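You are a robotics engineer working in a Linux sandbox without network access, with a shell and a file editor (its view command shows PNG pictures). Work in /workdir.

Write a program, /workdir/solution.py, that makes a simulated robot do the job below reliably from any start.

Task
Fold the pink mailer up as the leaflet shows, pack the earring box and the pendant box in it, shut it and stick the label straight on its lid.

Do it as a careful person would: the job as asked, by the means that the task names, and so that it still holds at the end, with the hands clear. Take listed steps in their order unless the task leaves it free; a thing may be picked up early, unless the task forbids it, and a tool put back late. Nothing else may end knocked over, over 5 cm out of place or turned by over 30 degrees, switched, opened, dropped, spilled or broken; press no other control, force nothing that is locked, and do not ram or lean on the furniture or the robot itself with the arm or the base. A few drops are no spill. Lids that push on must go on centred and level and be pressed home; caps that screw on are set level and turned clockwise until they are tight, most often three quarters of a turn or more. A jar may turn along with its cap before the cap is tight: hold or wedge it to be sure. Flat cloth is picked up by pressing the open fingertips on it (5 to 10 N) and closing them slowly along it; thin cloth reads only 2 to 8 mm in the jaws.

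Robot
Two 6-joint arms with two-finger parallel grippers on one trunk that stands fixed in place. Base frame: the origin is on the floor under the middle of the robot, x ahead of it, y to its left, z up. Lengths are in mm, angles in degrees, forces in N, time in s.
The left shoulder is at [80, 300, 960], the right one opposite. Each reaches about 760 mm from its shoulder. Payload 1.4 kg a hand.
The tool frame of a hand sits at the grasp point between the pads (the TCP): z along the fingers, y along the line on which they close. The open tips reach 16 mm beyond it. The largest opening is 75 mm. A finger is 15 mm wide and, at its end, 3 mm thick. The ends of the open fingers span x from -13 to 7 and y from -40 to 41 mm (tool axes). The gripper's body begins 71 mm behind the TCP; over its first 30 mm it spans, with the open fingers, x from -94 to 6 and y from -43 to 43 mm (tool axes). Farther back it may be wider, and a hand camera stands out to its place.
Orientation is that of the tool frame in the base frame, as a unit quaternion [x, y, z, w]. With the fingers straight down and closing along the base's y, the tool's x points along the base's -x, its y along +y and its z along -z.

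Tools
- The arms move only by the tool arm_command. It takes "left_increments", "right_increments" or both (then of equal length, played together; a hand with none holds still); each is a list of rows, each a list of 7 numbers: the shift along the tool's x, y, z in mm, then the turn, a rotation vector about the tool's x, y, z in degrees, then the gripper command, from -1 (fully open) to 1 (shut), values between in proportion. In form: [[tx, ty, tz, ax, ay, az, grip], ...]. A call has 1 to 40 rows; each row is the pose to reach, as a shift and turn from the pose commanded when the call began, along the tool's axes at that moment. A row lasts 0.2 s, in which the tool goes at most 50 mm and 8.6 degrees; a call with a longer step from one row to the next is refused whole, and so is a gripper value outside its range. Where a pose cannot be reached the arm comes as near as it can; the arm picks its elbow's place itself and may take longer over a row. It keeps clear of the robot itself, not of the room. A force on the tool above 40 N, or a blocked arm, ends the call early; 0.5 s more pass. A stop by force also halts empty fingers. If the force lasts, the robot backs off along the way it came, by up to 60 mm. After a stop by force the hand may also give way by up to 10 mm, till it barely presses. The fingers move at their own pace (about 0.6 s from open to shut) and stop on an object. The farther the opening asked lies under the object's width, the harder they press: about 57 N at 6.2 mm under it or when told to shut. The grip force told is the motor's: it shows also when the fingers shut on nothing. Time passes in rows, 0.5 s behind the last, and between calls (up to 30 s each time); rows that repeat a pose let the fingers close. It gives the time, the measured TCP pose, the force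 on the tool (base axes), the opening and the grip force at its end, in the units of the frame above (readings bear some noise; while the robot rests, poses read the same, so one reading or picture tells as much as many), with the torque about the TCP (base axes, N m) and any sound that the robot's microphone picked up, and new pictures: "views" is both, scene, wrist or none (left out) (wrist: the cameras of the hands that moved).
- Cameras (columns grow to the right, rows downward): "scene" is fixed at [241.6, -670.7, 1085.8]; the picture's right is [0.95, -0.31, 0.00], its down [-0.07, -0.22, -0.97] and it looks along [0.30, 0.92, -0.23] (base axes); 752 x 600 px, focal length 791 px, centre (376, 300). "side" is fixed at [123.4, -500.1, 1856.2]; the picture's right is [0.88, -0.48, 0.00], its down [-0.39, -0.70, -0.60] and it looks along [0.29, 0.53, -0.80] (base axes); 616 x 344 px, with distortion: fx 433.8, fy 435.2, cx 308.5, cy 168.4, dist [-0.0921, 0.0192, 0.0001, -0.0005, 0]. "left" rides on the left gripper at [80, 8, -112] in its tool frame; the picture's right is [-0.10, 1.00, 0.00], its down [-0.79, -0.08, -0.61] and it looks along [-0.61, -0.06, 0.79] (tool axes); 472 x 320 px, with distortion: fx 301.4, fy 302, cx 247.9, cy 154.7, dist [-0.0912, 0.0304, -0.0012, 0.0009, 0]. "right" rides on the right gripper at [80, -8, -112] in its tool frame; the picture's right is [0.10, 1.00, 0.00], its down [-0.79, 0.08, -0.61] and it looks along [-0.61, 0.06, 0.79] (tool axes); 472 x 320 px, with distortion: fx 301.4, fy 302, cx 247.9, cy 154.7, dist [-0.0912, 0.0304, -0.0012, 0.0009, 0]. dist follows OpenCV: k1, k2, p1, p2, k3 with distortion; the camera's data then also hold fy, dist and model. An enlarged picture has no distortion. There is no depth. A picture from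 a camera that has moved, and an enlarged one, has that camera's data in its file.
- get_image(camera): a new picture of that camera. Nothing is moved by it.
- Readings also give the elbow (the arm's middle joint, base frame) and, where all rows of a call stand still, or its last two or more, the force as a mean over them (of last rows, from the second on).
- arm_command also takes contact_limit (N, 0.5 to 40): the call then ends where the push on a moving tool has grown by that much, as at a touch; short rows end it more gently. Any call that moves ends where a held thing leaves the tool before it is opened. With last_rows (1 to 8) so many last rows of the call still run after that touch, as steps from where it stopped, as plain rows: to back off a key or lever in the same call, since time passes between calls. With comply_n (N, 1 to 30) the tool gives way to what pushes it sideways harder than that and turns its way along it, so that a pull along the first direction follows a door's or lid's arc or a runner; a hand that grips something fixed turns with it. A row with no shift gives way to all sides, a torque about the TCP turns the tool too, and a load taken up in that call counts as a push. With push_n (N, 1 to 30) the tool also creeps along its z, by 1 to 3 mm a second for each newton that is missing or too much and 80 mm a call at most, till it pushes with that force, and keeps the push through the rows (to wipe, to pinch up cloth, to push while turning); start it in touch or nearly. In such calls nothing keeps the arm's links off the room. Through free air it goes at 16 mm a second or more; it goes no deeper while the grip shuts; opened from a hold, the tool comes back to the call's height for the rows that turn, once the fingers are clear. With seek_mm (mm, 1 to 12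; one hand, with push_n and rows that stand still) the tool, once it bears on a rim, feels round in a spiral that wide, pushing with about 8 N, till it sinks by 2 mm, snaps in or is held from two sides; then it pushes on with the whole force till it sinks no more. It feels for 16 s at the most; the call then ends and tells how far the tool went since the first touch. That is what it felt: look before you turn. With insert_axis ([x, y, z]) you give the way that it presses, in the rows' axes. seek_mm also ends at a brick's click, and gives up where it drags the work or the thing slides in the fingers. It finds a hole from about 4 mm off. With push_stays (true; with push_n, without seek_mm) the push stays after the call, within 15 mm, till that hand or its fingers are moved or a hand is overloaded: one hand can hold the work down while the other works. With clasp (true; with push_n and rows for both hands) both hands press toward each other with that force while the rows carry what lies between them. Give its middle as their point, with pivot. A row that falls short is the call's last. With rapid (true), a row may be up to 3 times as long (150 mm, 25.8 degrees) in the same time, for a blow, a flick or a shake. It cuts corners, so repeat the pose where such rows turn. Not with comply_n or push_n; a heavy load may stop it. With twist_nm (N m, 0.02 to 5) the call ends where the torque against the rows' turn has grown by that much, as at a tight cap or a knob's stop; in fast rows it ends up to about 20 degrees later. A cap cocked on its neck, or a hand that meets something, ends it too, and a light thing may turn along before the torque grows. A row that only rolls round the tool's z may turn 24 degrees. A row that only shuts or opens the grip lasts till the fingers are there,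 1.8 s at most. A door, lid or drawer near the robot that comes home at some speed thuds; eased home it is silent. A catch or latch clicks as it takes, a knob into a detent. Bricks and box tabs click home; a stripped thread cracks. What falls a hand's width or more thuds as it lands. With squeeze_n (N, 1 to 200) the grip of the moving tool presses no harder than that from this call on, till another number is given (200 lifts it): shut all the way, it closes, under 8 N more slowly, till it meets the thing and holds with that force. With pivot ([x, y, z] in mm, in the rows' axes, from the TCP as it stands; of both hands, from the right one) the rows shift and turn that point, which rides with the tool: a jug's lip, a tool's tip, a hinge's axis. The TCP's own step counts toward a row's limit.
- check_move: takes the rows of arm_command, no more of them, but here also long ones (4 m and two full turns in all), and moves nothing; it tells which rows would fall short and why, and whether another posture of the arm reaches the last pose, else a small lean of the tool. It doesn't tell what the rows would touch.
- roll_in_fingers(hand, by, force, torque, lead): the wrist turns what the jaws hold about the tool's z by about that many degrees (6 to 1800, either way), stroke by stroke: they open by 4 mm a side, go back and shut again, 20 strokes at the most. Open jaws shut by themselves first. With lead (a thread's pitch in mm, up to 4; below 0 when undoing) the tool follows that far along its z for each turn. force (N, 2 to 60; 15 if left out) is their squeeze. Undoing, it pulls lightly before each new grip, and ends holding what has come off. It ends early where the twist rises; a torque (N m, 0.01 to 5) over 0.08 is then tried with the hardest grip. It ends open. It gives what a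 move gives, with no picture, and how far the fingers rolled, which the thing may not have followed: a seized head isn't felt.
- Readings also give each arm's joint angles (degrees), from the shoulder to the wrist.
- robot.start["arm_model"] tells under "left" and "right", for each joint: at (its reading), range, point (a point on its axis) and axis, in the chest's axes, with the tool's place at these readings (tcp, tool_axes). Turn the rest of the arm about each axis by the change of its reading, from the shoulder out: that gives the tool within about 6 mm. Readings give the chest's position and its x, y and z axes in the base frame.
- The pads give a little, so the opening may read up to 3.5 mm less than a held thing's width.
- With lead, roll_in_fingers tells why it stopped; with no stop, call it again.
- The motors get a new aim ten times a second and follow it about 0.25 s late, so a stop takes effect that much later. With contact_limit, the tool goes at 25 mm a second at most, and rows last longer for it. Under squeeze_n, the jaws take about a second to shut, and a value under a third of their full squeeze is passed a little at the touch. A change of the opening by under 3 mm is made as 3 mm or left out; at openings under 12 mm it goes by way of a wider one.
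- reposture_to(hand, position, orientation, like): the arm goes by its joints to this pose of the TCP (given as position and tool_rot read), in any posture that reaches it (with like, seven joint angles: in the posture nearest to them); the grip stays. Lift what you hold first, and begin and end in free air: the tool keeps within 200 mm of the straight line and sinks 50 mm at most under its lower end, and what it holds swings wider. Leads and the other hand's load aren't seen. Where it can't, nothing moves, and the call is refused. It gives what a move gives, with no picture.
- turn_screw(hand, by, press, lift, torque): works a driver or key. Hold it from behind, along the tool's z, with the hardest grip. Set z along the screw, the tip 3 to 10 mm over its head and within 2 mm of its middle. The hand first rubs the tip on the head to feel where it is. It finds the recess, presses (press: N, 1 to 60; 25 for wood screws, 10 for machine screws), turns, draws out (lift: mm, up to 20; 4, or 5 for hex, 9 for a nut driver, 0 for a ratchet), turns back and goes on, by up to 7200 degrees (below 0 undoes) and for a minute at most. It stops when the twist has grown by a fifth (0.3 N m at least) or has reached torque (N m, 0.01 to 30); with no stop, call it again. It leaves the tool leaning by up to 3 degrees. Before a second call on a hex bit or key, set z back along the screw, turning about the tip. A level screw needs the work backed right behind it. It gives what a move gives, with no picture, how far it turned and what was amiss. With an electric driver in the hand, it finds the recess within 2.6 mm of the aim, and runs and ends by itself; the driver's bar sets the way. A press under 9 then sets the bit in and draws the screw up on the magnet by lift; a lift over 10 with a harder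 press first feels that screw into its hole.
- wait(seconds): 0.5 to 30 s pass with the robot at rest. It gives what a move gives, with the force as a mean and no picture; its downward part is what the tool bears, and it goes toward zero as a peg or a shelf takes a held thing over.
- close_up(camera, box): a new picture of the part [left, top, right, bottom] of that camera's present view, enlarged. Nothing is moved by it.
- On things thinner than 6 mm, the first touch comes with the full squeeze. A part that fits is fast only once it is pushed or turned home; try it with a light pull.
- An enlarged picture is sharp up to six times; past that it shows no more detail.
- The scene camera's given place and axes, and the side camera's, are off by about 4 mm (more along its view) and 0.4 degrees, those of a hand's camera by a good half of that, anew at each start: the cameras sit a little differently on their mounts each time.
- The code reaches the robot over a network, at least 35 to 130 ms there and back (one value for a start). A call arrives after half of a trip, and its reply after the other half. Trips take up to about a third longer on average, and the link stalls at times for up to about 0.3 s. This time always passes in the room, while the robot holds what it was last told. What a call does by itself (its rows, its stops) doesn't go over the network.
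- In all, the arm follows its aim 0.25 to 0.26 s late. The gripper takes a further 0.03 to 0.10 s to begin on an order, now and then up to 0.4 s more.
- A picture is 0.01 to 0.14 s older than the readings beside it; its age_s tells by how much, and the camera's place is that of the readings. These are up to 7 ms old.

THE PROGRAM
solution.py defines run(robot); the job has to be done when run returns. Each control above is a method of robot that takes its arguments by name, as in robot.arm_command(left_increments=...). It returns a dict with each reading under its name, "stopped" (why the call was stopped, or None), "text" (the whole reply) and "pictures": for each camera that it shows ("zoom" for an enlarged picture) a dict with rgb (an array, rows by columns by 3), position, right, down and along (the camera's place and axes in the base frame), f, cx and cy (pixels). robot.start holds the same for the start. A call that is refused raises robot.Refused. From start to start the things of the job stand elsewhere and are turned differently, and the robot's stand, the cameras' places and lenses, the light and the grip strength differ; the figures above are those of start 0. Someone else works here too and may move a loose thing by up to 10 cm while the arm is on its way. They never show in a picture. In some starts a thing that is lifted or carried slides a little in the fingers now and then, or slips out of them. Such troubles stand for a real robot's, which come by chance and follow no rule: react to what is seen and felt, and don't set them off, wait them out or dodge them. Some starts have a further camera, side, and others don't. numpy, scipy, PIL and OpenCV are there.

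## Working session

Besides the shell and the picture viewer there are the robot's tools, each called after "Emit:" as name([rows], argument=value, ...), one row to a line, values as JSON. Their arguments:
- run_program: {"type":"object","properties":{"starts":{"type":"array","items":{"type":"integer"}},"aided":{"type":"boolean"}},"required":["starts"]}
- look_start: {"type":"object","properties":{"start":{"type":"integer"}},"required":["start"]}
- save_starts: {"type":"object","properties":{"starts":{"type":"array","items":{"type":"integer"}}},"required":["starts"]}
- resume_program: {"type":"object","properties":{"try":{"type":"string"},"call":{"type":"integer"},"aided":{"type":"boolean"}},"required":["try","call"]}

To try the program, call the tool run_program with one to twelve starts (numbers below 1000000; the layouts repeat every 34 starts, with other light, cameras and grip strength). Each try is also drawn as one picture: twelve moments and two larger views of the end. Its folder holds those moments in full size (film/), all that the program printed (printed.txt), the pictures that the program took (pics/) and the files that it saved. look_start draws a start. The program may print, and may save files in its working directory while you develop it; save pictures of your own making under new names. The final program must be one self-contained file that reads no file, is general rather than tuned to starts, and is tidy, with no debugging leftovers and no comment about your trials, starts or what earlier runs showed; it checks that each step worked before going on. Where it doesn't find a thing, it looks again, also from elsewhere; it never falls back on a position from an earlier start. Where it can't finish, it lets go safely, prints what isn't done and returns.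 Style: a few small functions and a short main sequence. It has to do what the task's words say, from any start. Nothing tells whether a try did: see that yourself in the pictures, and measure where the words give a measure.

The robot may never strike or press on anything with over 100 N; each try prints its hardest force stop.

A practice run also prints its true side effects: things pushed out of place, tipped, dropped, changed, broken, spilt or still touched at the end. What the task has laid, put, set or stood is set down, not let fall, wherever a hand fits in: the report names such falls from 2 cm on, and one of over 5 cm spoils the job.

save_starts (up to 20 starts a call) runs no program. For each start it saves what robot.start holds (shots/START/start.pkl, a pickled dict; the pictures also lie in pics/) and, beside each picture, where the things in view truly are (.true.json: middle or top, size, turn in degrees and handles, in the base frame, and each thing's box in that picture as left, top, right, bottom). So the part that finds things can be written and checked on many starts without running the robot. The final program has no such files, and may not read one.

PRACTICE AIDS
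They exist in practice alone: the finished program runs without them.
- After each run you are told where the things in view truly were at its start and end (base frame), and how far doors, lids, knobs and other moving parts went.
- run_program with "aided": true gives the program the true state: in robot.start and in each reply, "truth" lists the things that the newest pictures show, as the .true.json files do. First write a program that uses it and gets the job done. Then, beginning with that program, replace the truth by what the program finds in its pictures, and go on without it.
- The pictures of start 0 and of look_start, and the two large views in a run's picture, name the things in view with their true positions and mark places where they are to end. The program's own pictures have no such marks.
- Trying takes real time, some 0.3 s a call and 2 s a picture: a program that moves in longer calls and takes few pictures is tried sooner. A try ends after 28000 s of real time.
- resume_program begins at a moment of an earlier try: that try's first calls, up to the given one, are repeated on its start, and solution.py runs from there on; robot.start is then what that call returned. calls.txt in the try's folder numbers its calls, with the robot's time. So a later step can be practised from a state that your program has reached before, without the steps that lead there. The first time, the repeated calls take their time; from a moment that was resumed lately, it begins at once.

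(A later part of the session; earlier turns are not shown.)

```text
truly, parts that move: pink mailer right front ear turns from 90 (shut) to 0 (open) degrees: -0 at the start, -77.2 to 172.1 on the way, 89.4 at the end; pink mailer front wall turns from 90 (shut) to 0 (open) degrees: 0 at the start, 0 to 165.2 on the way, 89.4 at the end; pink mailer left inner wall turns from 90 (shut) to 0 (open) degrees: -0 at the start, -0 to 105.6 on the way, 91 at the end; pink mailer left wall top turns from 90 (shut) to 0 (open) degrees: -0 at the start, -0 to 100.4 on the way, 88.3 at the end; pink mailer right outer wall turns from 90 (shut) to 0 (open) degrees: -0 at the start, -0 to 89.7 on the way, 89.5 at the end; pink mailer left front ear turns from 90 (shut) to 0 (open) degrees: -0 at the start, -77.2 to 172.1 on the way, 89.4 at the end; pink mailer right wall top turns from 90 (shut) to 0 (open) degrees: -0 at the start, -0 to 100.5 on the way, 89.4 at the end; pink mailer left outer wall turns from 90 (shut) to 0 (open) degrees: -0 at the start, -2.1 to 90.4 on the way, 89.5 at the end
The mailer is folded, packed, shut and labelled.

start 203: the program ran to its end; ended at 1062 s after 397 calls; force stops 0; side effects: none; picture: runs/111_start203/film.png
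truly, at the start (base frame, mm): pink mailer middle [355.0, -1.0, 741.0], turned -83.0 degrees; earring box middle [501.0, 211.0, 749.0], turned 154.0 degrees; pink mailer inside top [359.0, 0.0, 742.0], turned -83.0 degrees; pendant box middle [242.0, 188.0, 749.0], turned 52.0 degrees; label middle [467.0, -319.0, 802.0], turned -57.0 degrees; pink mailer left inner wall middle [335.0, 170.0, 741.0], turned to -0.0 degrees (shut 90.0, open 0.0); pink mailer left wall top middle [338.0, 139.0, 741.0], turned to -0.0 degrees (shut 90.0, open 0.0); pink mailer left outer wall middle [342.0, 108.0, 741.0], turned to -0.0 degrees (shut 90.0, open 0.0); pink mailer left back ear middle [421.0, 108.0, 741.0], turned to 0.0 degrees (shut 90.0, open 0.0); pink mailer left front ear middle [265.0, 90.0, 741.0], turned to -0.0 degrees (shut 90.0, open 0.0); daisy clay bead middle [335.0, 320.0, 748.0], turned -90.0 degrees; white clay bead middle [405.0, 320.0, 745.0], turned -90.0 degrees; pink mailer left lid wing middle [503.0, 111.0, 741.0], turned to 0.0 degrees (shut 90.0, open 0.0); pink mailer right front ear middle [289.0, -110.0, 741.0], turned to -0.0 degrees (shut 90.0, open 0.0); pink mailer front wall middle [276.0, -10.0, 741.0], turned to 0.0 degrees (shut 90.0, open 0.0); pink mailer back wall middle [435.0, 9.0, 741.0], turned to -0.0 degrees (shut 90.0, open 0.0)
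truly, at the end (base frame, mm): pink mailer middle [396.0, 3.0, 741.0], turned -72.0 degrees; earring box middle [388.0, 42.0, 751.0], turned -73.0 degrees; pink mailer inside top [400.0, 4.0, 742.0], turned -72.0 degrees; pendant box middle [407.0, -24.0, 751.0], turned 104.0 degrees; label middle [404.0, -19.0, 798.0], turned -72.0 degrees; daisy clay bead middle [335.0, 320.0, 748.0], turned -90.0 degrees; white clay bead middle [405.0, 320.0, 745.0], turned -90.0 degrees; pink mailer left wall top middle [371.0, 78.0, 799.0], turned to 87.8 degrees (shut 90.0, open 0.0); pink mailer left outer wall middle [371.0, 80.0, 770.0], turned to 89.5 degrees (shut 90.0, open 0.0); pink mailer right front ear middle [392.0, -81.0, 769.0], turned to 89.4 degrees (shut 90.0, open 0.0); pink mailer right wall top middle [420.0, -72.0, 799.0], turned to 88.9 degrees (shut 90.0, open 0.0); label stand middle [469.0, -318.0, 771.0], turned -57.0 degrees; pink mailer left inner wall middle [372.0, 75.0, 771.0], turned to 91.4 degrees (shut 90.0, open 0.0); pink mailer left lid wing middle [374.0, 72.0, 775.0], turned to 90.7 degrees (shut 90.0, open 0.0); pink mailer left front ear middle [344.0, 69.0, 769.0], turned to 89.5 degrees (shut 90.0, open 0.0); pink mailer left back ear middle [399.0, 87.0, 768.0], turned to 89.5 degrees (shut 90.0, open 0.0)
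truly, parts that move: pink mailer left inner wall turns from 90 (shut) to 0 (open) degrees: -0 at the start, -0 to 103.4 on the way, 91.4 at the end; pink mailer left wall top turns from 90 (shut) to 0 (open) degrees: -0 at the start, -0 to 100 on the way, 87.8 at the end; pink mailer left outer wall turns from 90 (shut) to 0 (open) degrees: -0 at the start, -0 to 90.4 on the way, 89.5 at the end; pink mailer left back ear turns from 90 (shut) to 0 (open) degrees: 0 at the start, -0.2 to 172 on the way, 89.5 at the end; pink mailer left front ear turns from 90 (shut) to 0 (open) degrees: -0 at the start, -78.5 to 172.1 on the way, 89.5 at the end; pink mailer left lid wing turns from 90 (shut) to 0 (open) degrees: 0 at the start, 0 to 172.1 on the way, 90.7 at the end; pink mailer right front ear turns from 90 (shut) to 0 (open) degrees: -0 at the start, -78.5 to 172.1 on the way, 89.4 at the end; pink mailer front wall turns from 90 (shut) to 0 (open) degrees: 0 at the start, 0 to 163.9 on the way, 89.4 at the end
The mailer is folded, packed, shut and labelled.

start 204: the program ran to its end; ended at 1382 s after 629 calls; force stops 0; side effects: none; picture: runs/111_start204/film.png
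truly, at the start (base frame, mm): pink mailer middle [469.0, 100.0, 741.0], turned -128.0 degrees; earring box middle [446.0, 298.0, 749.0], turned 168.0 degrees; pink mailer inside top [473.0, 98.0, 742.0], turned -128.0 degrees; pendant box middle [551.0, 358.0, 749.0], turned -48.0 degrees; label middle [582.0, -185.0, 802.0], turned -103.0 degrees; pink mailer right inner wall middle [363.0, -35.0, 741.0], turned to -0.0 degrees (shut 90.0, open 0.0); pink mailer right wall top middle [382.0, -11.0, 741.0], turned to -0.0 degrees (shut 90.0, open 0.0); pink mailer right front ear middle [346.0, 70.0, 741.0], turned to -0.0 degrees (shut 90.0, open 0.0); pink mailer right outer wall middle [401.0, 14.0, 741.0], turned to -0.0 degrees (shut 90.0, open 0.0); pink mailer right back ear middle [468.0, -27.0, 741.0], turned to 0.0 degrees (shut 90.0, open 0.0); pink mailer front wall middle [407.0, 150.0, 741.0], turned to 0.0 degrees (shut 90.0, open 0.0); pink mailer left front ear middle [470.0, 228.0, 741.0], turned to -0.0 degrees (shut 90.0, open 0.0); pink mailer right lid wing middle [537.0, -73.0, 741.0], turned to 0.0 degrees (shut 90.0, open 0.0); pink mailer back wall middle [532.0, 51.0, 741.0], turned to -0.0 degrees (shut 90.0, open 0.0); pink mailer left outer wall middle [538.0, 187.0, 741.0], turned to -0.0 degrees (shut 90.0, open 0.0); pink mailer left wall top middle [557.0, 211.0, 741.0], turned to -0.0 degrees (shut 90.0, open 0.0)
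truly, at the end (base frame, mm): pink mailer middle [424.0, 13.0, 741.0], turned -91.0 degrees; earring box middle [425.0, 51.0, 751.0], turned 89.0 degrees; pink mailer inside top [428.0, 13.0, 742.0], turned -91.0 degrees; pendant box middle [429.0, -16.0, 751.0], turned -92.0 degrees; label middle [582.0, -185.0, 802.0], turned -103.0 degrees; white clay slug middle [485.0, -385.0, 747.0], turned -90.0 degrees; daisy clay bead middle [485.0, 470.0, 748.0], turned -90.0 degrees; black clay slug middle [485.0, -320.0, 747.0], turned -90.0 degrees; pink clay slug middle [555.0, -390.0, 747.0], turned -90.0 degrees; white clay bead middle [555.0, 470.0, 745.0], turned -90.0 degrees; purple clay slug middle [555.0, -325.0, 747.0], turned -90.0 degrees; extruder stand middle [575.0, -515.0, 765.0], turned -90.0 degrees; pink mailer left lid wing middle [479.0, 106.0, 850.0], turned to 1.2 degrees (shut 90.0, open 0.0); teal clay bead middle [625.0, 470.0, 745.0], turned -90.0 degrees; pink mailer left wall top middle [426.0, 92.0, 799.0], turned to 90.7 degrees (shut 90.0, open 0.0); crank head middle [645.0, -375.0, 779.0], turned -90.0 degrees
truly, parts that move: pink mailer right inner wall turns from 90 (shut) to 0 (open) degrees: -0 at the start, -0 to 104.9 on the way, 90.5 at the end; pink mailer right wall top turns from 90 (shut) to 0 (open) degrees: -0 at the start, -0 to 100.3 on the way, 88.7 at the end; pink mailer right front ear turns from 90 (shut) to 0 (open) degrees: -0 at the start, -78.4 to 172.1 on the way, 89.5 at the end; pink mailer right outer wall turns from 90 (shut) to 0 (open) degrees: -0 at the start, -1.3 to 89.7 on the way, 89.5 at the end; pink mailer right back ear turns from 90 (shut) to 0 (open) degrees: 0 at the start, -0.3 to 172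 on the way, 89.4 at the end; pink mailer front wall turns from 90 (shut) to 0 (open) degrees: 0 at the start, 0 to 163.9 on the way, 90.6 at the end; pink mailer left front ear turns from 90 (shut) to 0 (open) degrees: -0 at the start, -78.4 to 172.1 on the way, 89.5 at the end; pink mailer right lid wing turns from 90 (shut) to 0 (open) degrees: 0 at the start, 0 to 0.3 on the way, 0.3 at the end
pack the earring box: the pictures do not show it done
pack the earring box: the earring box is not clear to see
pack the earring box: the earring box is not clear to see
pack the earring box: the earring box is not clear to see
pack the earring box: the earring box is not clear to see
pack the earring box: the earring box is not clear to see
pack the earring box: the earring box is not clear to see
pack the earring box: the earring box is not clear to see
Not done: pack the earring box, nor the steps after that.

start 205: the program ran to its end; ended at 994 s after 388 calls; force stops 0; side effects: none; picture: runs/111_start205/film.png
truly, at the start (base frame, mm): pink mailer middle [444.0, -70.0, 741.0], turned -95.0 degrees; earring box middle [663.0, 160.0, 749.0], turned -19.0 degrees; pink mailer inside top [448.0, -70.0, 742.0], turned -95.0 degrees; pendant box middle [626.0, 81.0, 749.0], turned -97.0 degrees; label middle [622.0, -351.0, 802.0], turned -125.0 degrees; pink mailer right front ear middle [357.0, -163.0, 741.0], turned to -0.0 degrees (shut 90.0, open 0.0); pink mailer right wall top middle [431.0, -210.0, 741.0], turned to -0.0 degrees (shut 90.0, open 0.0); pink mailer right inner wall middle [429.0, -241.0, 741.0], turned to -0.0 degrees (shut 90.0, open 0.0); pink mailer right outer wall middle [434.0, -179.0, 741.0], turned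 to -0.0 degrees (shut 90.0, open 0.0); pink mailer left front ear middle [376.0, 38.0, 741.0], turned to -0.0 degrees (shut 90.0, open 0.0); pink mailer left inner wall middle [460.0, 101.0, 741.0], turned to -0.0 degrees (shut 90.0, open 0.0); pink mailer front wall middle [365.0, -62.0, 741.0], turned to 0.0 degrees (shut 90.0, open 0.0); pink mailer left wall top middle [457.0, 71.0, 741.0], turned to -0.0 degrees (shut 90.0, open 0.0); pink mailer left outer wall middle [455.0, 40.0, 741.0], turned to -0.0 degrees (shut 90.0, open 0.0); pink mailer right back ear middle [513.0, -177.0, 741.0], turned to 0.0 degrees (shut 90.0, open 0.0); daisy clay bead middle [485.0, 270.0, 748.0], turned -90.0 degrees
truly, at the end (base frame, mm): pink mailer middle [418.0, 3.0, 741.0], turned -98.0 degrees; earring box middle [425.0, 40.0, 751.0], turned -6.0 degrees; pink mailer inside top [422.0, 3.0, 742.0], turned -98.0 degrees; pendant box middle [416.0, -30.0, 751.0], turned -98.0 degrees; label middle [417.0, -19.0, 798.0], turned -98.0 degrees; pink mailer right wall top middle [408.0, -75.0, 799.0], turned to 88.7 degrees (shut 90.0, open 0.0); pink mailer left wall top middle [429.0, 81.0, 799.0], turned to 87.7 degrees (shut 90.0, open 0.0); daisy clay bead middle [485.0, 270.0, 748.0], turned -90.0 degrees; pink mailer left front ear middle [400.0, 85.0, 769.0], turned to 89.4 degrees (shut 90.0, open 0.0); pink mailer right front ear middle [379.0, -71.0, 769.0], turned to 89.4 degrees (shut 90.0, open 0.0); pink mailer right outer wall middle [407.0, -77.0, 770.0], turned to 89.5 degrees (shut 90.0, open 0.0); pink mailer right inner wall middle [408.0, -72.0, 771.0], turned to 90.6 degrees (shut 90.0, open 0.0); pink mailer right lid wing middle [408.0, -68.0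, 775.0], turned to 90.4 degrees (shut 90.0, open 0.0); pink mailer left outer wall middle [430.0, 83.0, 770.0], turned to 89.5 degrees (shut 90.0, open 0.0); pink mailer left lid wing middle [428.0, 75.0, 775.0], turned to 89.0 degrees (shut 90.0, open 0.0); pink mailer left inner wall middle [429.0, 78.0, 771.0], turned to 91.6 degrees (shut 90.0, open 0.0)
truly, parts that move: pink mailer right front ear turns from 90 (shut) to 0 (open) degrees: -0 at the start, -76.7 to 172.1 on the way, 89.4 at the end; pink mailer right wall top turns from 90 (shut) to 0 (open) degrees: -0 at the start, -0 to 100.6 on the way, 88.7 at the end; pink mailer right inner wall turns from 90 (shut) to 0 (open) degrees: -0 at the start, -0 to 104.4 on the way, 90.6 at the end; pink mailer right outer wall turns from 90 (shut) to 0 (open) degrees: -0 at the start, -0 to 89.7 on the way, 89.5 at the end; pink mailer left front ear turns from 90 (shut) to 0 (open) degrees: -0 at the start, -76.7 to 172.1 on the way, 89.4 at the end; pink mailer left inner wall turns from 90 (shut) to 0 (open) degrees: -0 at the start, -0 to 104.4 on the way, 91.6 at the end; pink mailer front wall turns from 90 (shut) to 0 (open) degrees: 0 at the start, 0 to 163.3 on the way, 89.3 at the end; pink mailer left wall top turns from 90 (shut) to 0 (open) degrees: -0 at the start, -0 to 102.2 on the way, 87.7 at the end
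pack the earring box: the left fingers stand 30.9 mm apart
The mailer is folded, packed, shut and labelled.

start 206: the program ran to its end; ended at 970 s after 376 calls; force stops 0; side effects: none; picture: runs/111_start206/film.png
truly, at the start (base frame, mm): pink mailer middle [392.0, -14.0, 741.0], turned -72.0 degrees; earring box middle [458.0, 164.0, 749.0], turned -29.0 degrees; pink mailer inside top [395.0, -13.0, 742.0], turned -72.0 degrees; pendant box middle [578.0, 147.0, 751.0], turned -121.0 degrees; label middle [527.0, -309.0, 802.0], turned -105.0 degrees; pink mailer right front ear middle [349.0, -134.0, 741.0], turned to -0.0 degrees (shut 90.0, open 0.0); pink mailer front wall middle [316.0, -39.0, 741.0], turned to 0.0 degrees (shut 90.0, open 0.0); pink mailer right outer wall middle [426.0, -118.0, 741.0], turned to -0.0 degrees (shut 90.0, open 0.0); pink mailer right wall top middle [436.0, -148.0, 741.0], turned to -0.0 degrees (shut 90.0, open 0.0); pink mailer right inner wall middle [446.0, -177.0, 741.0], turned to -0.0 degrees (shut 90.0, open 0.0); brass spacer bead middle [375.0, 490.0, 744.0], turned -90.0 degrees; pen finial middle [375.0, 400.0, 747.0], turned -90.0 degrees; pink mailer left front ear middle [286.0, 57.0, 741.0], turned to -0.0 degrees (shut 90.0, open 0.0); pink mailer right back ear middle [498.0, -85.0, 741.0], turned to 0.0 degrees (shut 90.0, open 0.0); pink mailer back wall middle [468.0, 11.0, 741.0], turned to -0.0 degrees (shut 90.0, open 0.0); brass spacer bead middle [385.0, 330.0, 744.0], turned -90.0 degrees
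truly, at the end (base frame, mm): pink mailer middle [377.0, 20.0, 741.0], turned -95.0 degrees; earring box middle [385.0, 56.0, 751.0], turned 85.0 degrees; pink mailer inside top [381.0, 19.0, 742.0], turned -95.0 degrees; pendant box middle [373.0, -10.0, 751.0], turned -96.0 degrees; label middle [381.0, -4.0, 798.0], turned -95.0 degrees; daisy clay bead middle [385.0, 270.0, 748.0], turned -90.0 degrees; brass spacer bead middle [385.0, 330.0, 744.0], turned -90.0 degrees; pink mailer right wall top middle [371.0, -59.0, 799.0], turned to 88.8 degrees (shut 90.0, open 0.0); pink mailer left wall top middle [384.0, 98.0, 799.0], turned to 88.8 degrees (shut 90.0, open 0.0); pink mailer left front ear middle [355.0, 100.0, 769.0], turned to 89.4 degrees (shut 90.0, open 0.0); white clay bead middle [455.0, 270.0, 745.0], turned -90.0 degrees; pink mailer right front ear middle [342.0, -56.0, 769.0], turned to 89.5 degrees (shut 90.0, open 0.0); pen finial middle [375.0, 400.0, 747.0], turned -90.0 degrees; pink mailer right outer wall middle [371.0, -61.0, 770.0], turned to 89.5 degrees (shut 90.0, open 0.0); pink mailer left outer wall middle [384.0, 100.0, 770.0], turned to 89.5 degrees (shut 90.0, open 0.0); pink mailer right inner wall middle [371.0, -56.0, 771.0], turned to 90.4 degrees (shut 90.0, open 0.0)
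truly, parts that move: pink mailer right front ear turns from 90 (shut) to 0 (open) degrees: -0 at the start, -77.2 to 172.1 on the way, 89.5 at the end; pink mailer front wall turns from 90 (shut) to 0 (open) degrees: 0 at the start, 0 to 163.4 on the way, 89.4 at the end; pink mailer right outer wall turns from 90 (shut) to 0 (open) degrees: -0 at the start, -0 to 89.7 on the way, 89.5 at the end; pink mailer right wall top turns from 90 (shut) to 0 (open) degrees: -0 at the start, -0 to 100.7 on the way, 88.8 at the end; pink mailer right inner wall turns from 90 (shut) to 0 (open) degrees: -0 at the start, -0 to 102.8 on the way, 90.4 at the end; pink mailer left front ear turns from 90 (shut) to 0 (open) degrees: -0 at the start, -77.2 to 172.1 on the way, 89.4 at the end; pink mailer right back ear turns from 90 (shut) to 0 (open) degrees: 0 at the start, 0 to 172 on the way, 89.5 at the end; pink mailer back wall turns from 90 (shut) to 0 (open) degrees: -0 at the start, -1.4 to 92.2 on the way, 91.1 at the end
The mailer is folded, packed, shut and labelled.

start 207: the program ran to its end; ended at 1125 s after 443 calls; force stops 0; side effects: none; picture: runs/111_start207/film.png
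truly, at the start (base frame, mm): pink mailer middle [428.0, -49.0, 741.0], turned 23.0 degrees; earring box middle [516.0, 227.0, 749.0], turned 13.0 degrees; pink mailer inside top [427.0, -45.0, 742.0], turned 23.0 degrees; pendant box middle [652.0, 167.0, 749.0], turned -1.0 degrees; label middle [373.0, -309.0, 802.0], turned -104.0 degrees; pink mailer left wall top middle [298.0, -103.0, 741.0], turned to -0.0 degrees (shut 90.0, open 0.0); pink mailer left outer wall middle [327.0, -91.0, 741.0], turned to -0.0 degrees (shut 90.0, open 0.0); pink mailer left inner wall middle [270.0, -115.0, 741.0], turned to -0.0 degrees (shut 90.0, open 0.0); pink mailer left front ear middle [366.0, -160.0, 741.0], turned to -0.0 degrees (shut 90.0, open 0.0); brass spacer bead middle [425.0, 540.0, 744.0], turned -90.0 degrees; pink mailer left back ear middle [305.0, -15.0, 741.0], turned to 0.0 degrees (shut 90.0, open 0.0); pen finial middle [425.0, 450.0, 747.0], turned -90.0 degrees; pink mailer front wall middle [459.0, -122.0, 741.0], turned to 0.0 degrees (shut 90.0, open 0.0); pink mailer back wall middle [398.0, 25.0, 741.0], turned to -0.0 degrees (shut 90.0, open 0.0); pink mailer left lid wing middle [280.0, 63.0, 741.0], turned to 0.0 degrees (shut 90.0, open 0.0); brass spacer bead middle [435.0, 380.0, 744.0], turned -90.0 degrees
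truly, at the end (base frame, mm): pink mailer middle [390.0, 27.0, 741.0], turned -94.0 degrees; earring box middle [390.0, 64.0, 751.0], turned 86.0 degrees; pink mailer inside top [394.0, 26.0, 742.0], turned -94.0 degrees; pendant box middle [387.0, -4.0, 751.0], turned 85.0 degrees; label middle [392.0, 3.0, 798.0], turned -94.0 degrees; label stand middle [375.0, -309.0, 771.0], turned -104.0 degrees; daisy clay bead middle [435.0, 320.0, 748.0], turned -90.0 degrees; pink mailer right wall top middle [385.0, -52.0, 799.0], turned to 88.5 degrees (shut 90.0, open 0.0); pink mailer left wall top middle [396.0, 105.0, 799.0], turned to 88.9 degrees (shut 90.0, open 0.0); pink mailer right front ear middle [356.0, -50.0, 769.0], turned to 89.4 degrees (shut 90.0, open 0.0); pink mailer right outer wall middle [385.0, -54.0, 770.0], turned to 89.5 degrees (shut 90.0, open 0.0); pink mailer left front ear middle [367.0, 107.0, 769.0], turned to 89.4 degrees (shut 90.0, open 0.0); pink mailer right inner wall middle [385.0, -49.0, 771.0], turned to 90.8 degrees (shut 90.0, open 0.0); pink mailer right lid wing middle [386.0, -45.0, 775.0], turned to 90.6 degrees (shut 90.0, open 0.0); brass spacer bead middle [435.0, 380.0, 744.0], turned -90.0 degrees; pink mailer left outer wall middle [396.0, 108.0, 770.0], turned to 89.5 degrees (shut 90.0, open 0.0)
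truly, parts that move: pink mailer left wall top turns from 90 (shut) to 0 (open) degrees: -0 at the start, -0 to 100.2 on the way, 88.9 at the end; pink mailer left outer wall turns from 90 (shut) to 0 (open) degrees: -0 at the start, -1.2 to 90.4 on the way, 89.5 at the end; pink mailer left inner wall turns from 90 (shut) to 0 (open) degrees: -0 at the start, -0 to 104.9 on the way, 90.4 at the end; pink mailer left front ear turns from 90 (shut) to 0 (open) degrees: -0 at the start, -78.1 to 172.1 on the way, 89.4 at the end; pink mailer left back ear turns from 90 (shut) to 0 (open) degrees: 0 at the start, 0 to 172 on the way, 89.5 at the end; pink mailer front wall turns from 90 (shut) to 0 (open) degrees: 0 at the start, 0 to 165.5 on the way, 89.4 at the end; pink mailer back wall turns from 90 (shut) to 0 (open) degrees: -0 at the start, -0.9 to 91.4 on the way, 90.9 at the end; pink mailer left lid wing turns from 90 (shut) to 0 (open) degrees: 0 at the start, 0 to 172 on the way, 91 at the end
put the pendant box aside: the left fingers stand 0.0 mm apart
stand the front wall up: the pictures do not show it done
fold a front ear in: the pictures do not show it done
The mailer is folded, packed, shut and labelled.

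start 208: the program ran to its end; ended at 980 s after 372 calls; force stops 0; side effects: none; picture: runs/111_start208/film.png
truly, at the start (base frame, mm): pink mailer middle [448.0, 54.0, 741.0], turned -114.0 degrees; earring box middle [450.0, 297.0, 749.0], turned -178.0 degrees; pink mailer inside top [452.0, 52.0, 742.0], turned -114.0 degrees; pendant box middle [632.0, 194.0, 749.0], turned -37.0 degrees; label middle [626.0, -235.0, 802.0], turned -111.0 degrees; pink mailer right inner wall middle [377.0, -103.0, 741.0], turned to -0.0 degrees (shut 90.0, open 0.0); pink mailer right wall top middle [390.0, -75.0, 741.0], turned to -0.0 degrees (shut 90.0, open 0.0); pink mailer right front ear middle [335.0, -5.0, 741.0], turned to -0.0 degrees (shut 90.0, open 0.0); pink mailer right outer wall middle [403.0, -46.0, 741.0], turned to -0.0 degrees (shut 90.0, open 0.0); pink mailer right back ear middle [478.0, -70.0, 741.0], turned to 0.0 degrees (shut 90.0, open 0.0); pink mailer front wall middle [376.0, 87.0, 741.0], turned to 0.0 degrees (shut 90.0, open 0.0); pink mailer left front ear middle [419.0, 178.0, 741.0], turned to -0.0 degrees (shut 90.0, open 0.0); pink mailer right lid wing middle [555.0, -98.0, 741.0], turned to 0.0 degrees (shut 90.0, open 0.0); pink mailer back wall middle [521.0, 21.0, 741.0], turned to -0.0 degrees (shut 90.0, open 0.0); pink mailer left outer wall middle [494.0, 154.0, 741.0], turned to -0.0 degrees (shut 90.0, open 0.0); pink mailer left wall top middle [507.0, 183.0, 741.0], turned to -0.0 degrees (shut 90.0, open 0.0)
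truly, at the end (base frame, mm): pink mailer middle [401.0, 8.0, 741.0], turned -84.0 degrees; earring box middle [396.0, 43.0, 751.0], turned 97.0 degrees; pink mailer inside top [405.0, 9.0, 742.0], turned -84.0 degrees; pendant box middle [406.0, -21.0, 751.0], turned -82.0 degrees; label middle [406.0, -20.0, 798.0], turned -84.0 degrees; pink mailer left wall top middle [393.0, 87.0, 799.0], turned to 88.7 degrees (shut 90.0, open 0.0); pink mailer right wall top middle [410.0, -70.0, 799.0], turned to 88.4 degrees (shut 90.0, open 0.0); pink mailer left front ear middle [364.0, 83.0, 769.0], turned to 89.4 degrees (shut 90.0, open 0.0); pink mailer right front ear middle [381.0, -73.0, 769.0], turned to 89.4 degrees (shut 90.0, open 0.0); pink mailer left outer wall middle [392.0, 89.0, 770.0], turned to 89.5 degrees (shut 90.0, open 0.0); pink mailer left inner wall middle [393.0, 84.0, 771.0], turned to 90.6 degrees (shut 90.0, open 0.0); pink mailer left lid wing middle [393.0, 80.0, 775.0], turned to 91.1 degrees (shut 90.0, open 0.0); pink mailer right outer wall middle [411.0, -72.0, 770.0], turned to 89.5 degrees (shut 90.0, open 0.0); pink mailer right lid wing middle [410.0, -64.0, 775.0], turned to 89.0 degrees (shut 90.0, open 0.0); pink mailer right inner wall middle [410.0, -67.0, 771.0], turned to 90.9 degrees (shut 90.0, open 0.0); pink mailer left back ear middle [421.0, 90.0, 768.0], turned to 89.5 degrees (shut 90.0, open 0.0)
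truly, parts that move: pink mailer right inner wall turns from 90 (shut) to 0 (open) degrees: -0 at the start, -0 to 105 on the way, 90.9 at the end; pink mailer right wall top turns from 90 (shut) to 0 (open) degrees: -0 at the start, -0 to 102.1 on the way, 88.4 at the end; pink mailer right front ear turns from 90 (shut) to 0 (open) degrees: -0 at the start, -76 to 172.1 on the way, 89.4 at the end; pink mailer right outer wall turns from 90 (shut) to 0 (open) degrees: -0 at the start, -0.2 to 90.4 on the way, 89.5 at the end; pink mailer right back ear turns from 90 (shut) to 0 (open) degrees: 0 at the start, -2.4 to 172 on the way, 89.5 at the end; pink mailer front wall turns from 90 (shut) to 0 (open) degrees: 0 at the start, 0 to 163.1 on the way, 89.4 at the end; pink mailer left front ear turns from 90 (shut) to 0 (open) degrees: -0 at the start, -76 to 172.1 on the way, 89.4 at the end; pink mailer right lid wing turns from 90 (shut) to 0 (open) degrees: 0 at the start, 0 to 172.1 on the way, 89 at the end
The mailer is folded, packed, shut and labelled.

start 209: the program ran to its end; ended at 913 s after 355 calls; force stops 0; side effects: none; picture: runs/111_start209/film.png
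truly, at the start (base frame, mm): pink mailer middle [402.0, 154.0, 741.0], turned -75.0 degrees; earring box middle [607.0, 253.0, 751.0], turned -101.0 degrees; pink mailer inside top [406.0, 155.0, 742.0], turned -75.0 degrees; pendant box middle [456.0, 399.0, 749.0], turned -119.0 degrees; label middle [558.0, -187.0, 802.0], turned -103.0 degrees; pink mailer right front ear middle [352.0, 37.0, 741.0], turned to -0.0 degrees (shut 90.0, open 0.0); pink mailer right wall top middle [438.0, 18.0, 741.0], turned to -0.0 degrees (shut 90.0, open 0.0); pink mailer right inner wall middle [446.0, -12.0, 741.0], turned to -0.0 degrees (shut 90.0, open 0.0); pink mailer front wall middle [325.0, 134.0, 741.0], turned to -0.0 degrees (shut 90.0, open 0.0); pink mailer right outer wall middle [430.0, 48.0, 741.0], turned to -0.0 degrees (shut 90.0, open 0.0); pink mailer left front ear middle [300.0, 231.0, 741.0], turned to -0.0 degrees (shut 90.0, open 0.0); pink mailer left outer wall middle [373.0, 261.0, 741.0], turned to -0.0 degrees (shut 90.0, open 0.0); pink mailer left wall top middle [365.0, 291.0, 741.0], turned to 0.0 degrees (shut 90.0, open 0.0); pink mailer left inner wall middle [357.0, 321.0, 741.0], turned to 0.0 degrees (shut 90.0, open 0.0); pink mailer left back ear middle [451.0, 272.0, 741.0], turned to 0.0 degrees (shut 90.0, open 0.0); pink mailer back wall middle [479.0, 175.0, 741.0], turned to -0.0 degrees (shut 90.0, open 0.0)
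truly, at the end (base frame, mm): pink mailer middle [416.0, 32.0, 741.0], turned -78.0 degrees; earring box middle [407.0, 69.0, 751.0], turned -78.0 degrees; pink mailer inside top [420.0, 33.0, 742.0], turned -78.0 degrees; pendant box middle [421.0, 2.0, 751.0], turned -80.0 degrees; label middle [422.0, 9.0, 798.0], turned -78.0 degrees; pink mailer left wall top middle [400.0, 109.0, 799.0], turned to 89.3 degrees (shut 90.0, open 0.0); black clay slug middle [435.0, -320.0, 747.0], turned -90.0 degrees; pink mailer right wall top middle [432.0, -45.0, 799.0], turned to 88.8 degrees (shut 90.0, open 0.0); pink mailer left outer wall middle [399.0, 112.0, 770.0], turned to 89.5 degrees (shut 90.0, open 0.0); pink mailer left front ear middle [371.0, 103.0, 769.0], turned to 89.4 degrees (shut 90.0, open 0.0); pink mailer right front ear middle [404.0, -51.0, 769.0], turned to 89.4 degrees (shut 90.0, open 0.0); pink mailer left inner wall middle [400.0, 107.0, 771.0], turned to 90.0 degrees (shut 90.0, open 0.0); pink mailer left lid wing middle [401.0, 103.0, 775.0], turned to 90.8 degrees (shut 90.0, open 0.0); pink mailer left back ear middle [427.0, 115.0, 768.0], turned to 89.5 degrees (shut 90.0, open 0.0); pink mailer right outer wall middle [433.0, -47.0, 770.0], turned to 89.5 degrees (shut 90.0, open 0.0); pink mailer right lid wing middle [431.0, -39.0, 775.0], turned to 89.0 degrees (shut 90.0, open 0.0)
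truly, parts that move: pink mailer right front ear turns from 90 (shut) to 0 (open) degrees: -0 at the start, -74.6 to 172.1 on the way, 89.4 at the end; pink mailer right wall top turns from 90 (shut) to 0 (open) degrees: -0 at the start, -0 to 100.5 on the way, 88.8 at the end; pink mailer right inner wall turns from 90 (shut) to 0 (open) degrees: -0 at the start, -0 to 105.6 on the way, 90.5 at the end; pink mailer front wall turns from 90 (shut) to 0 (open) degrees: -0 at the start, -0 to 162.6 on the way, 89.4 at the end; pink mailer right outer wall turns from 90 (shut) to 0 (open) degrees: -0 at the start, -0.1 to 89.7 on the way, 89.5 at the end; pink mailer left front ear turns from 90 (shut) to 0 (open) degrees: -0 at the start, -74.6 to 172.1 on the way, 89.4 at the end; pink mailer left outer wall turns from 90 (shut) to 0 (open) degrees: -0 at the start, -0.2 to 90.4 on the way, 89.5 at the end; pink mailer left wall top turns from 90 (shut) to 0 (open) degrees: 0 at the start, 0 to 100.3 on the way, 89.3 at the end
The mailer is folded, packed, shut and labelled.

start 210: the program ran to its end; ended at 1058 s after 410 calls; force stops 0; side effects: none; picture: runs/111_start210/film.png
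truly, at the start (base frame, mm): pink mailer middle [308.0, -19.0, 741.0], turned -110.0 degrees; earring box middle [438.0, 205.0, 749.0], turned -85.0 degrees; pink mailer inside top [311.0, -20.0, 742.0], turned -110.0 degrees; pendant box middle [540.0, 191.0, 749.0], turned 14.0 degrees; label middle [444.0, -318.0, 802.0], turned -65.0 degrees; pink mailer right back ear middle [346.0, -140.0, 741.0], turned to 0.0 degrees (shut 90.0, open 0.0); pink mailer right lid wing middle [425.0, -163.0, 741.0], turned to 0.0 degrees (shut 90.0, open 0.0); pink mailer right wall top middle [258.0, -151.0, 741.0], turned to -0.0 degrees (shut 90.0, open 0.0); pink mailer right outer wall middle [269.0, -122.0, 741.0], turned to -0.0 degrees (shut 90.0, open 0.0); pink mailer right inner wall middle [247.0, -180.0, 741.0], turned to -0.0 degrees (shut 90.0, open 0.0); pink mailer back wall middle [383.0, -47.0, 741.0], turned to -0.0 degrees (shut 90.0, open 0.0); pink mailer left front ear middle [269.0, 103.0, 741.0], turned to -0.0 degrees (shut 90.0, open 0.0); pink mailer left wall top middle [357.0, 114.0, 741.0], turned to -0.0 degrees (shut 90.0, open 0.0); pink mailer left outer wall middle [346.0, 84.0, 741.0], turned to -0.0 degrees (shut 90.0, open 0.0); pink mailer left inner wall middle [368.0, 142.0, 741.0], turned to -0.0 degrees (shut 90.0, open 0.0); pink mailer lid middle [456.0, -74.0, 741.0], turned to -0.0 degrees (shut 90.0, open 0.0)
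truly, at the end (base frame, mm): pink mailer middle [362.0, 22.0, 741.0], turned -68.0 degrees; earring box middle [347.0, 59.0, 751.0], turned -158.0 degrees; pink mailer inside top [365.0, 23.0, 742.0], turned -68.0 degrees; pendant box middle [376.0, -5.0, 751.0], turned 111.0 degrees; label middle [372.0, 0.0, 798.0], turned -69.0 degrees; daisy clay bead middle [335.0, 320.0, 748.0], turned -90.0 degrees; white clay bead middle [405.0, 320.0, 745.0], turned -90.0 degrees; pink mailer left wall top middle [332.0, 95.0, 799.0], turned to 88.8 degrees (shut 90.0, open 0.0); brass spacer bead middle [335.0, 380.0, 744.0], turned -90.0 degrees; pink mailer right wall top middle [391.0, -51.0, 799.0], turned to 87.7 degrees (shut 90.0, open 0.0); pink mailer right front ear middle [364.0, -62.0, 769.0], turned to 89.4 degrees (shut 90.0, open 0.0); pink mailer left back ear middle [359.0, 105.0, 768.0], turned to 89.5 degrees (shut 90.0, open 0.0); pink mailer left outer wall middle [332.0, 97.0, 770.0], turned to 89.5 degrees (shut 90.0, open 0.0); pink mailer left inner wall middle [333.0, 92.0, 771.0], turned to 90.5 degrees (shut 90.0, open 0.0); label stand middle [446.0, -317.0, 771.0], turned -65.0 degrees; pink mailer left lid wing middle [335.0, 89.0, 775.0], turned to 90.8 degrees (shut 90.0, open 0.0)
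truly, parts that move: pink mailer right back ear turns from 90 (shut) to 0 (open) degrees: 0 at the start, -0.8 to 172 on the way, 89.5 at the end; pink mailer right lid wing turns from 90 (shut) to 0 (open) degrees: 0 at the start, 0 to 172 on the way, 89 at the end; pink mailer right wall top turns from 90 (shut) to 0 (open) degrees: -0 at the start, -0 to 100.3 on the way, 87.7 at the end; pink mailer right outer wall turns from 90 (shut) to 0 (open) degrees: -0 at the start, -0.1 to 90.2 on the way, 89.5 at the end; pink mailer right inner wall turns from 90 (shut) to 0 (open) degrees: -0 at the start, -0 to 105 on the way, 91.6 at the end; pink mailer back wall turns from 90 (shut) to 0 (open) degrees: -0 at the start, -1.3 to 92 on the way, 90.9 at the end; pink mailer left front ear turns from 90 (shut) to 0 (open) degrees: -0 at the start, -78 to 172.1 on the way, 89.4 at the end; pink mailer left wall top turns from 90 (shut) to 0 (open) degrees: -0 at the start, -0 to 102.4 on the way, 88.8 at the end
The mailer is folded, packed, shut and labelled.

start 211: the program ran to its end; ended at 1015 s after 387 calls; force stops 0; side effects: none; picture: runs/111_start211/film.png
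truly, at the start (base frame, mm): pink mailer middle [464.0, -86.0, 741.0], turned 37.0 degrees; earring box middle [398.0, 223.0, 749.0], turned -177.0 degrees; pink mailer inside top [461.0, -83.0, 742.0], turned 37.0 degrees; pendant box middle [685.0, 240.0, 749.0], turned -10.0 degrees; label middle [545.0, -273.0, 802.0], turned -64.0 degrees; pink mailer tuck flap middle [321.0, 100.0, 741.0], turned to -0.0 degrees (shut 90.0, open 0.0); pink mailer lid middle [367.0, 40.0, 741.0], turned to -0.0 degrees (shut 90.0, open 0.0); pink mailer left back ear middle [336.0, -85.0, 741.0], turned to 0.0 degrees (shut 90.0, open 0.0); pink mailer left wall top middle [352.0, -172.0, 741.0], turned to -0.0 degrees (shut 90.0, open 0.0); pink mailer left lid wing middle [292.0, -16.0, 741.0], turned to 0.0 degrees (shut 90.0, open 0.0); pink mailer right lid wing middle [441.0, 98.0, 741.0], turned to 0.0 degrees (shut 90.0, open 0.0); pink mailer left inner wall middle [327.0, -190.0, 741.0], turned to -0.0 degrees (shut 90.0, open 0.0); pink mailer left outer wall middle [376.0, -153.0, 741.0], turned to -0.0 degrees (shut 90.0, open 0.0); pink mailer back wall middle [415.0, -22.0, 741.0], turned to -0.0 degrees (shut 90.0, open 0.0); pink mailer left front ear middle [431.0, -209.0, 741.0], turned to -0.0 degrees (shut 90.0, open 0.0); pink mailer right back ear middle [496.0, 37.0, 741.0], turned to 0.0 degrees (shut 90.0, open 0.0)
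truly, at the end (base frame, mm): pink mailer middle [442.0, -14.0, 741.0], turned -70.0 degrees; earring box middle [432.0, 21.0, 751.0], turned 111.0 degrees; pink mailer inside top [446.0, -13.0, 742.0], turned -70.0 degrees; pendant box middle [451.0, -42.0, 751.0], turned -70.0 degrees; label middle [452.0, -35.0, 799.0], turned -71.0 degrees; pink mailer left wall top middle [415.0, 60.0, 799.0], turned to 89.8 degrees (shut 90.0, open 0.0); pink mailer left outer wall middle [415.0, 62.0, 770.0], turned to 89.5 degrees (shut 90.0, open 0.0); pink mailer left lid wing middle [418.0, 54.0, 775.0], turned to 89.0 degrees (shut 90.0, open 0.0); pink mailer left inner wall middle [416.0, 57.0, 771.0], turned to 89.5 degrees (shut 90.0, open 0.0); daisy clay bead middle [435.0, 370.0, 748.0], turned -90.0 degrees; pink mailer left back ear middle [442.0, 69.0, 768.0], turned to 89.5 degrees (shut 90.0, open 0.0); pink mailer left front ear middle [388.0, 50.0, 769.0], turned to 89.4 degrees (shut 90.0, open 0.0); pink mailer right front ear middle [442.0, -98.0, 769.0], turned to 89.4 degrees (shut 90.0, open 0.0); pink mailer right wall top middle [469.0, -88.0, 799.0], turned to 88.6 degrees (shut 90.0, open 0.0); black clay slug middle [435.0, -420.0, 747.0], turned -90.0 degrees; label stand middle [547.0, -272.0, 771.0], turned -64.0 degrees
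truly, parts that move: pink mailer tuck flap turns from 90 (shut) to 0 (open) degrees: -0 at the start, -0.3 to 124.4 on the way, 88.1 at the end; pink mailer lid turns from 90 (shut) to 0 (open) degrees: -0 at the start, -36.7 to 91.5 on the way, 91.5 at the end; pink mailer left back ear turns from 90 (shut) to 0 (open) degrees: 0 at the start, -2 to 172 on the way, 89.5 at the end; pink mailer left wall top turns from 90 (shut) to 0 (open) degrees: -0 at the start, -0 to 102.2 on the way, 89.8 at the end; pink mailer left lid wing turns from 90 (shut) to 0 (open) degrees: 0 at the start, 0 to 172.1 on the way, 89 at the end; pink mailer right lid wing turns from 90 (shut) to 0 (open) degrees: 0 at the start, 0 to 172.1 on the way, 89 at the end; pink mailer left inner wall turns from 90 (shut) to 0 (open) degrees: -0 at the start, -0 to 104.8 on the way, 89.5 at the end; pink mailer left outer wall turns from 90 (shut) to 0 (open) degrees: -0 at the start, -0.7 to 90.4 on the way, 89.5 at the end
The mailer is folded, packed, shut and labelled.
```

```bash
cd /workdir; ls runs/111_start204 runs/111_start204/pics | head -20; ls runs/111_start204/pics | wc -l; sed -n 270,300p runs/111_start204/calls.txt | cut -c1-110; grep -h "inside" runs/1[01]*/notes.txt | awk '{print $3}' | sort -n | head -12 | tr '\n' ' '
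```

```text
runs/111_start204:
calls.txt
film
film.png
pics
printed.txt
solution.py

runs/111_start204/pics:
000_left.json
000_left.png
000_right.json
000_right.png
000_scene.json
000_scene.png
000_side.json
000_side.png
002_left.json
002_left.png
003_right.json
500
270 672.2 s get_image
271 677.4 s arm_command
272 677.5 s get_image
273 682.2 s arm_command
274 684.5 s arm_command
275 686.2 s arm_command
276 689.8 s arm_command
277 691.9 s arm_command
278 693.5 s arm_command
279 697.4 s arm_command
280 701.2 s arm_command
281 705.3 s arm_command
282 705.4 s get_image
283 705.5 s get_image
284 705.7 s get_image
285 710.8 s arm_command
286 710.9 s get_image
287 715.6 s arm_command
288 720.6 s arm_command
289 720.7 s get_image
290 724.5 s arm_command
291 724.7 s get_image
292 724.8 s get_image
293 725.0 s get_image
294 727.8 s arm_command
295 728.0 s get_image
296 728.1 s get_image
297 731.5 s arm_command
298 731.7 s get_image
299 731.8 s get_image
300 734.7 s arm_command
0.37 0.41 0.42 0.43 0.43 0.44 0.44 0.45 0.45 0.46 0.48 0.48 
```

```bash
cd /workdir && cat > pp.py <<'EOF'
"""python pp.py RUN n n n : montage of the pictures in pics/"""
import sys,glob,cv2,numpy as np
I=[]
for n in sys.argv[2:]:
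    for f in glob.glob(f'runs/{sys.argv[1]}/pics/{int(n):03d}_*.png'):
        im=cv2.resize(cv2.imread(f),(472,320));cv2.putText(im,n,(4,16),0,.6,(0,255,255),2);I.append(im)
I+=[0*I[0]]*(-len(I)%3)
cv2.imwrite('v/a.png',np.vstack([np.hstack(I[i:i+3]) for i in range(0,len(I),3)]))
EOF
python pp.py 111_start204 272 286 289; grep -h "inside" runs/1[01]*/notes.txt | awk '{print $3}' | sort -n | tr '\n' ' '
```

```text
0.37 0.41 0.42 0.43 0.43 0.44 0.44 0.45 0.45 0.46 0.48 0.48 0.49 0.50 0.50 0.51 0.52 0.52 0.53 0.53 0.55 0.55 0.55 0.55 0.55 0.56 0.56 0.56 0.56 0.56 0.57 0.57 0.57 0.58 0.58 0.59 0.59 0.60 0.60 0.60 0.61 0.61 0.62 0.62 0.62 0.63 0.63 0.64 0.64 0.64 0.64 0.64 0.65 0.65 0.65 0.65 0.65 0.65 0.66 0.66 0.66 0.66 0.66 0.67 0.67 0.67 0.67 0.67 0.67 0.68 0.68 0.68 0.68 0.68 0.68 0.69 0.69 0.69 0.69 0.69 0.69 0.70 0.70 0.70 0.70 0.70 0.70 0.71 0.71 0.71 0.71 0.71 0.72 0.72 0.72 0.73 0.73 0.73 0.73 0.73 0.73 0.73 0.73 0.73 0.74 0.75 0.76 0.77 Traceback (most recent call last):
  File "/workdir/pp.py", line 7, in <module>
    I+=[0*I[0]]*(-len(I)%3)
          ~^^^
IndexError: list index out of range
```

View /workdir/v/a.png

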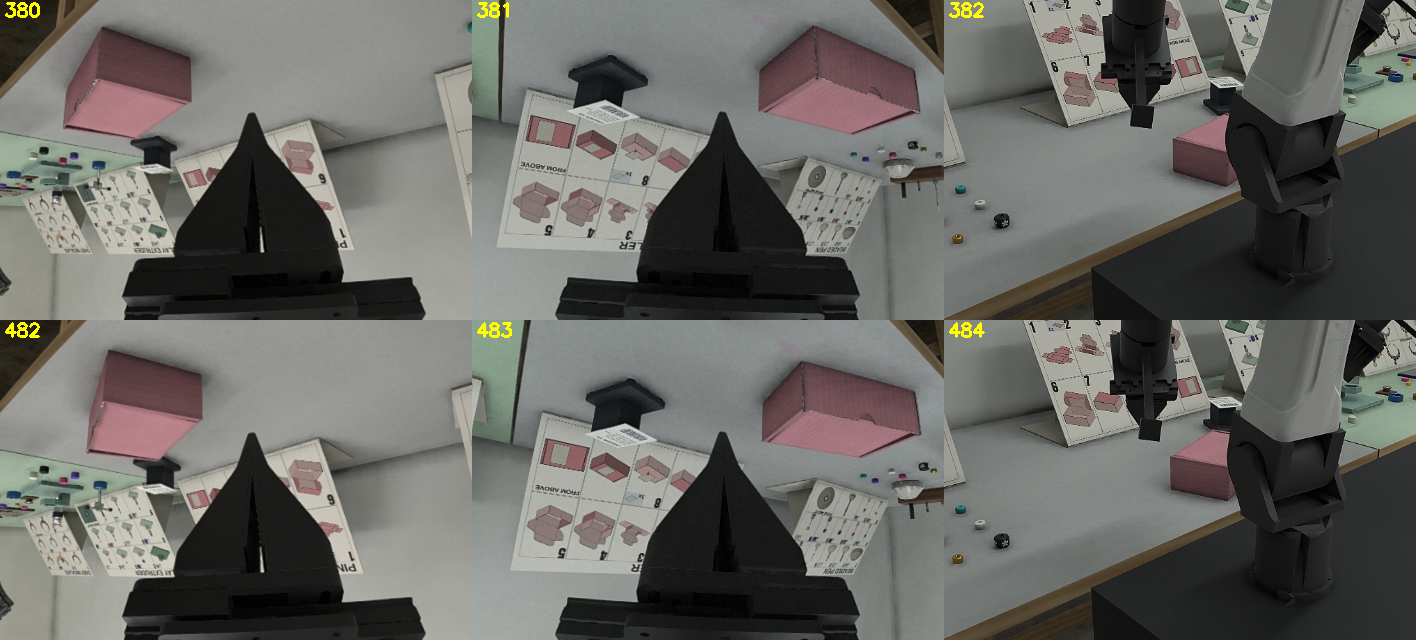

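```bash
cd /workdir && ls runs/111_start204/pics/*.png | xargs -n1 basename | tr '\n' ' ' | cut -c1-200; ls runs/111_start204/pics/*.png | xargs -n1 basename | tail -3; grep get_image runs/111_start204/calls.txt | awk '{n++; if($1==270||$1==286||$1==289) print $1, n}'; ls runs/111_start204/pics/*.png | xargs -n1 basename | sed -n 70,100p | tr '\n' ' '
```

```text
000_left.png 000_right.png 000_scene.png 000_side.png 002_left.png 003_right.png 004_scene.png 006_left.png 007_right.png 010_left.png 011_right.png 013_left.png 014_right.png 017_left.png 018_right.p
662_left.png
663_right.png
667_left.png
270 70
286 75
289 76
294_left.png 297_left.png 309_left.png 310_right.png 311_scene.png 313_left.png 323_left.png 324_right.png 325_scene.png 327_left.png 330_left.png 332_left.png 333_right.png 334_scene.png 336_left.png 337_right.png 339_left.png 340_right.png 342_left.png 343_right.png 347_left.png 349_left.png 350_right.png 351_scene.png 353_left.png 354_right.png 356_left.png 357_right.png 359_left.png 360_right.png 364_left.png 
```

```bash
cd /workdir && python pp.py 111_start204 313 327 330
```

```text
(no output)
```

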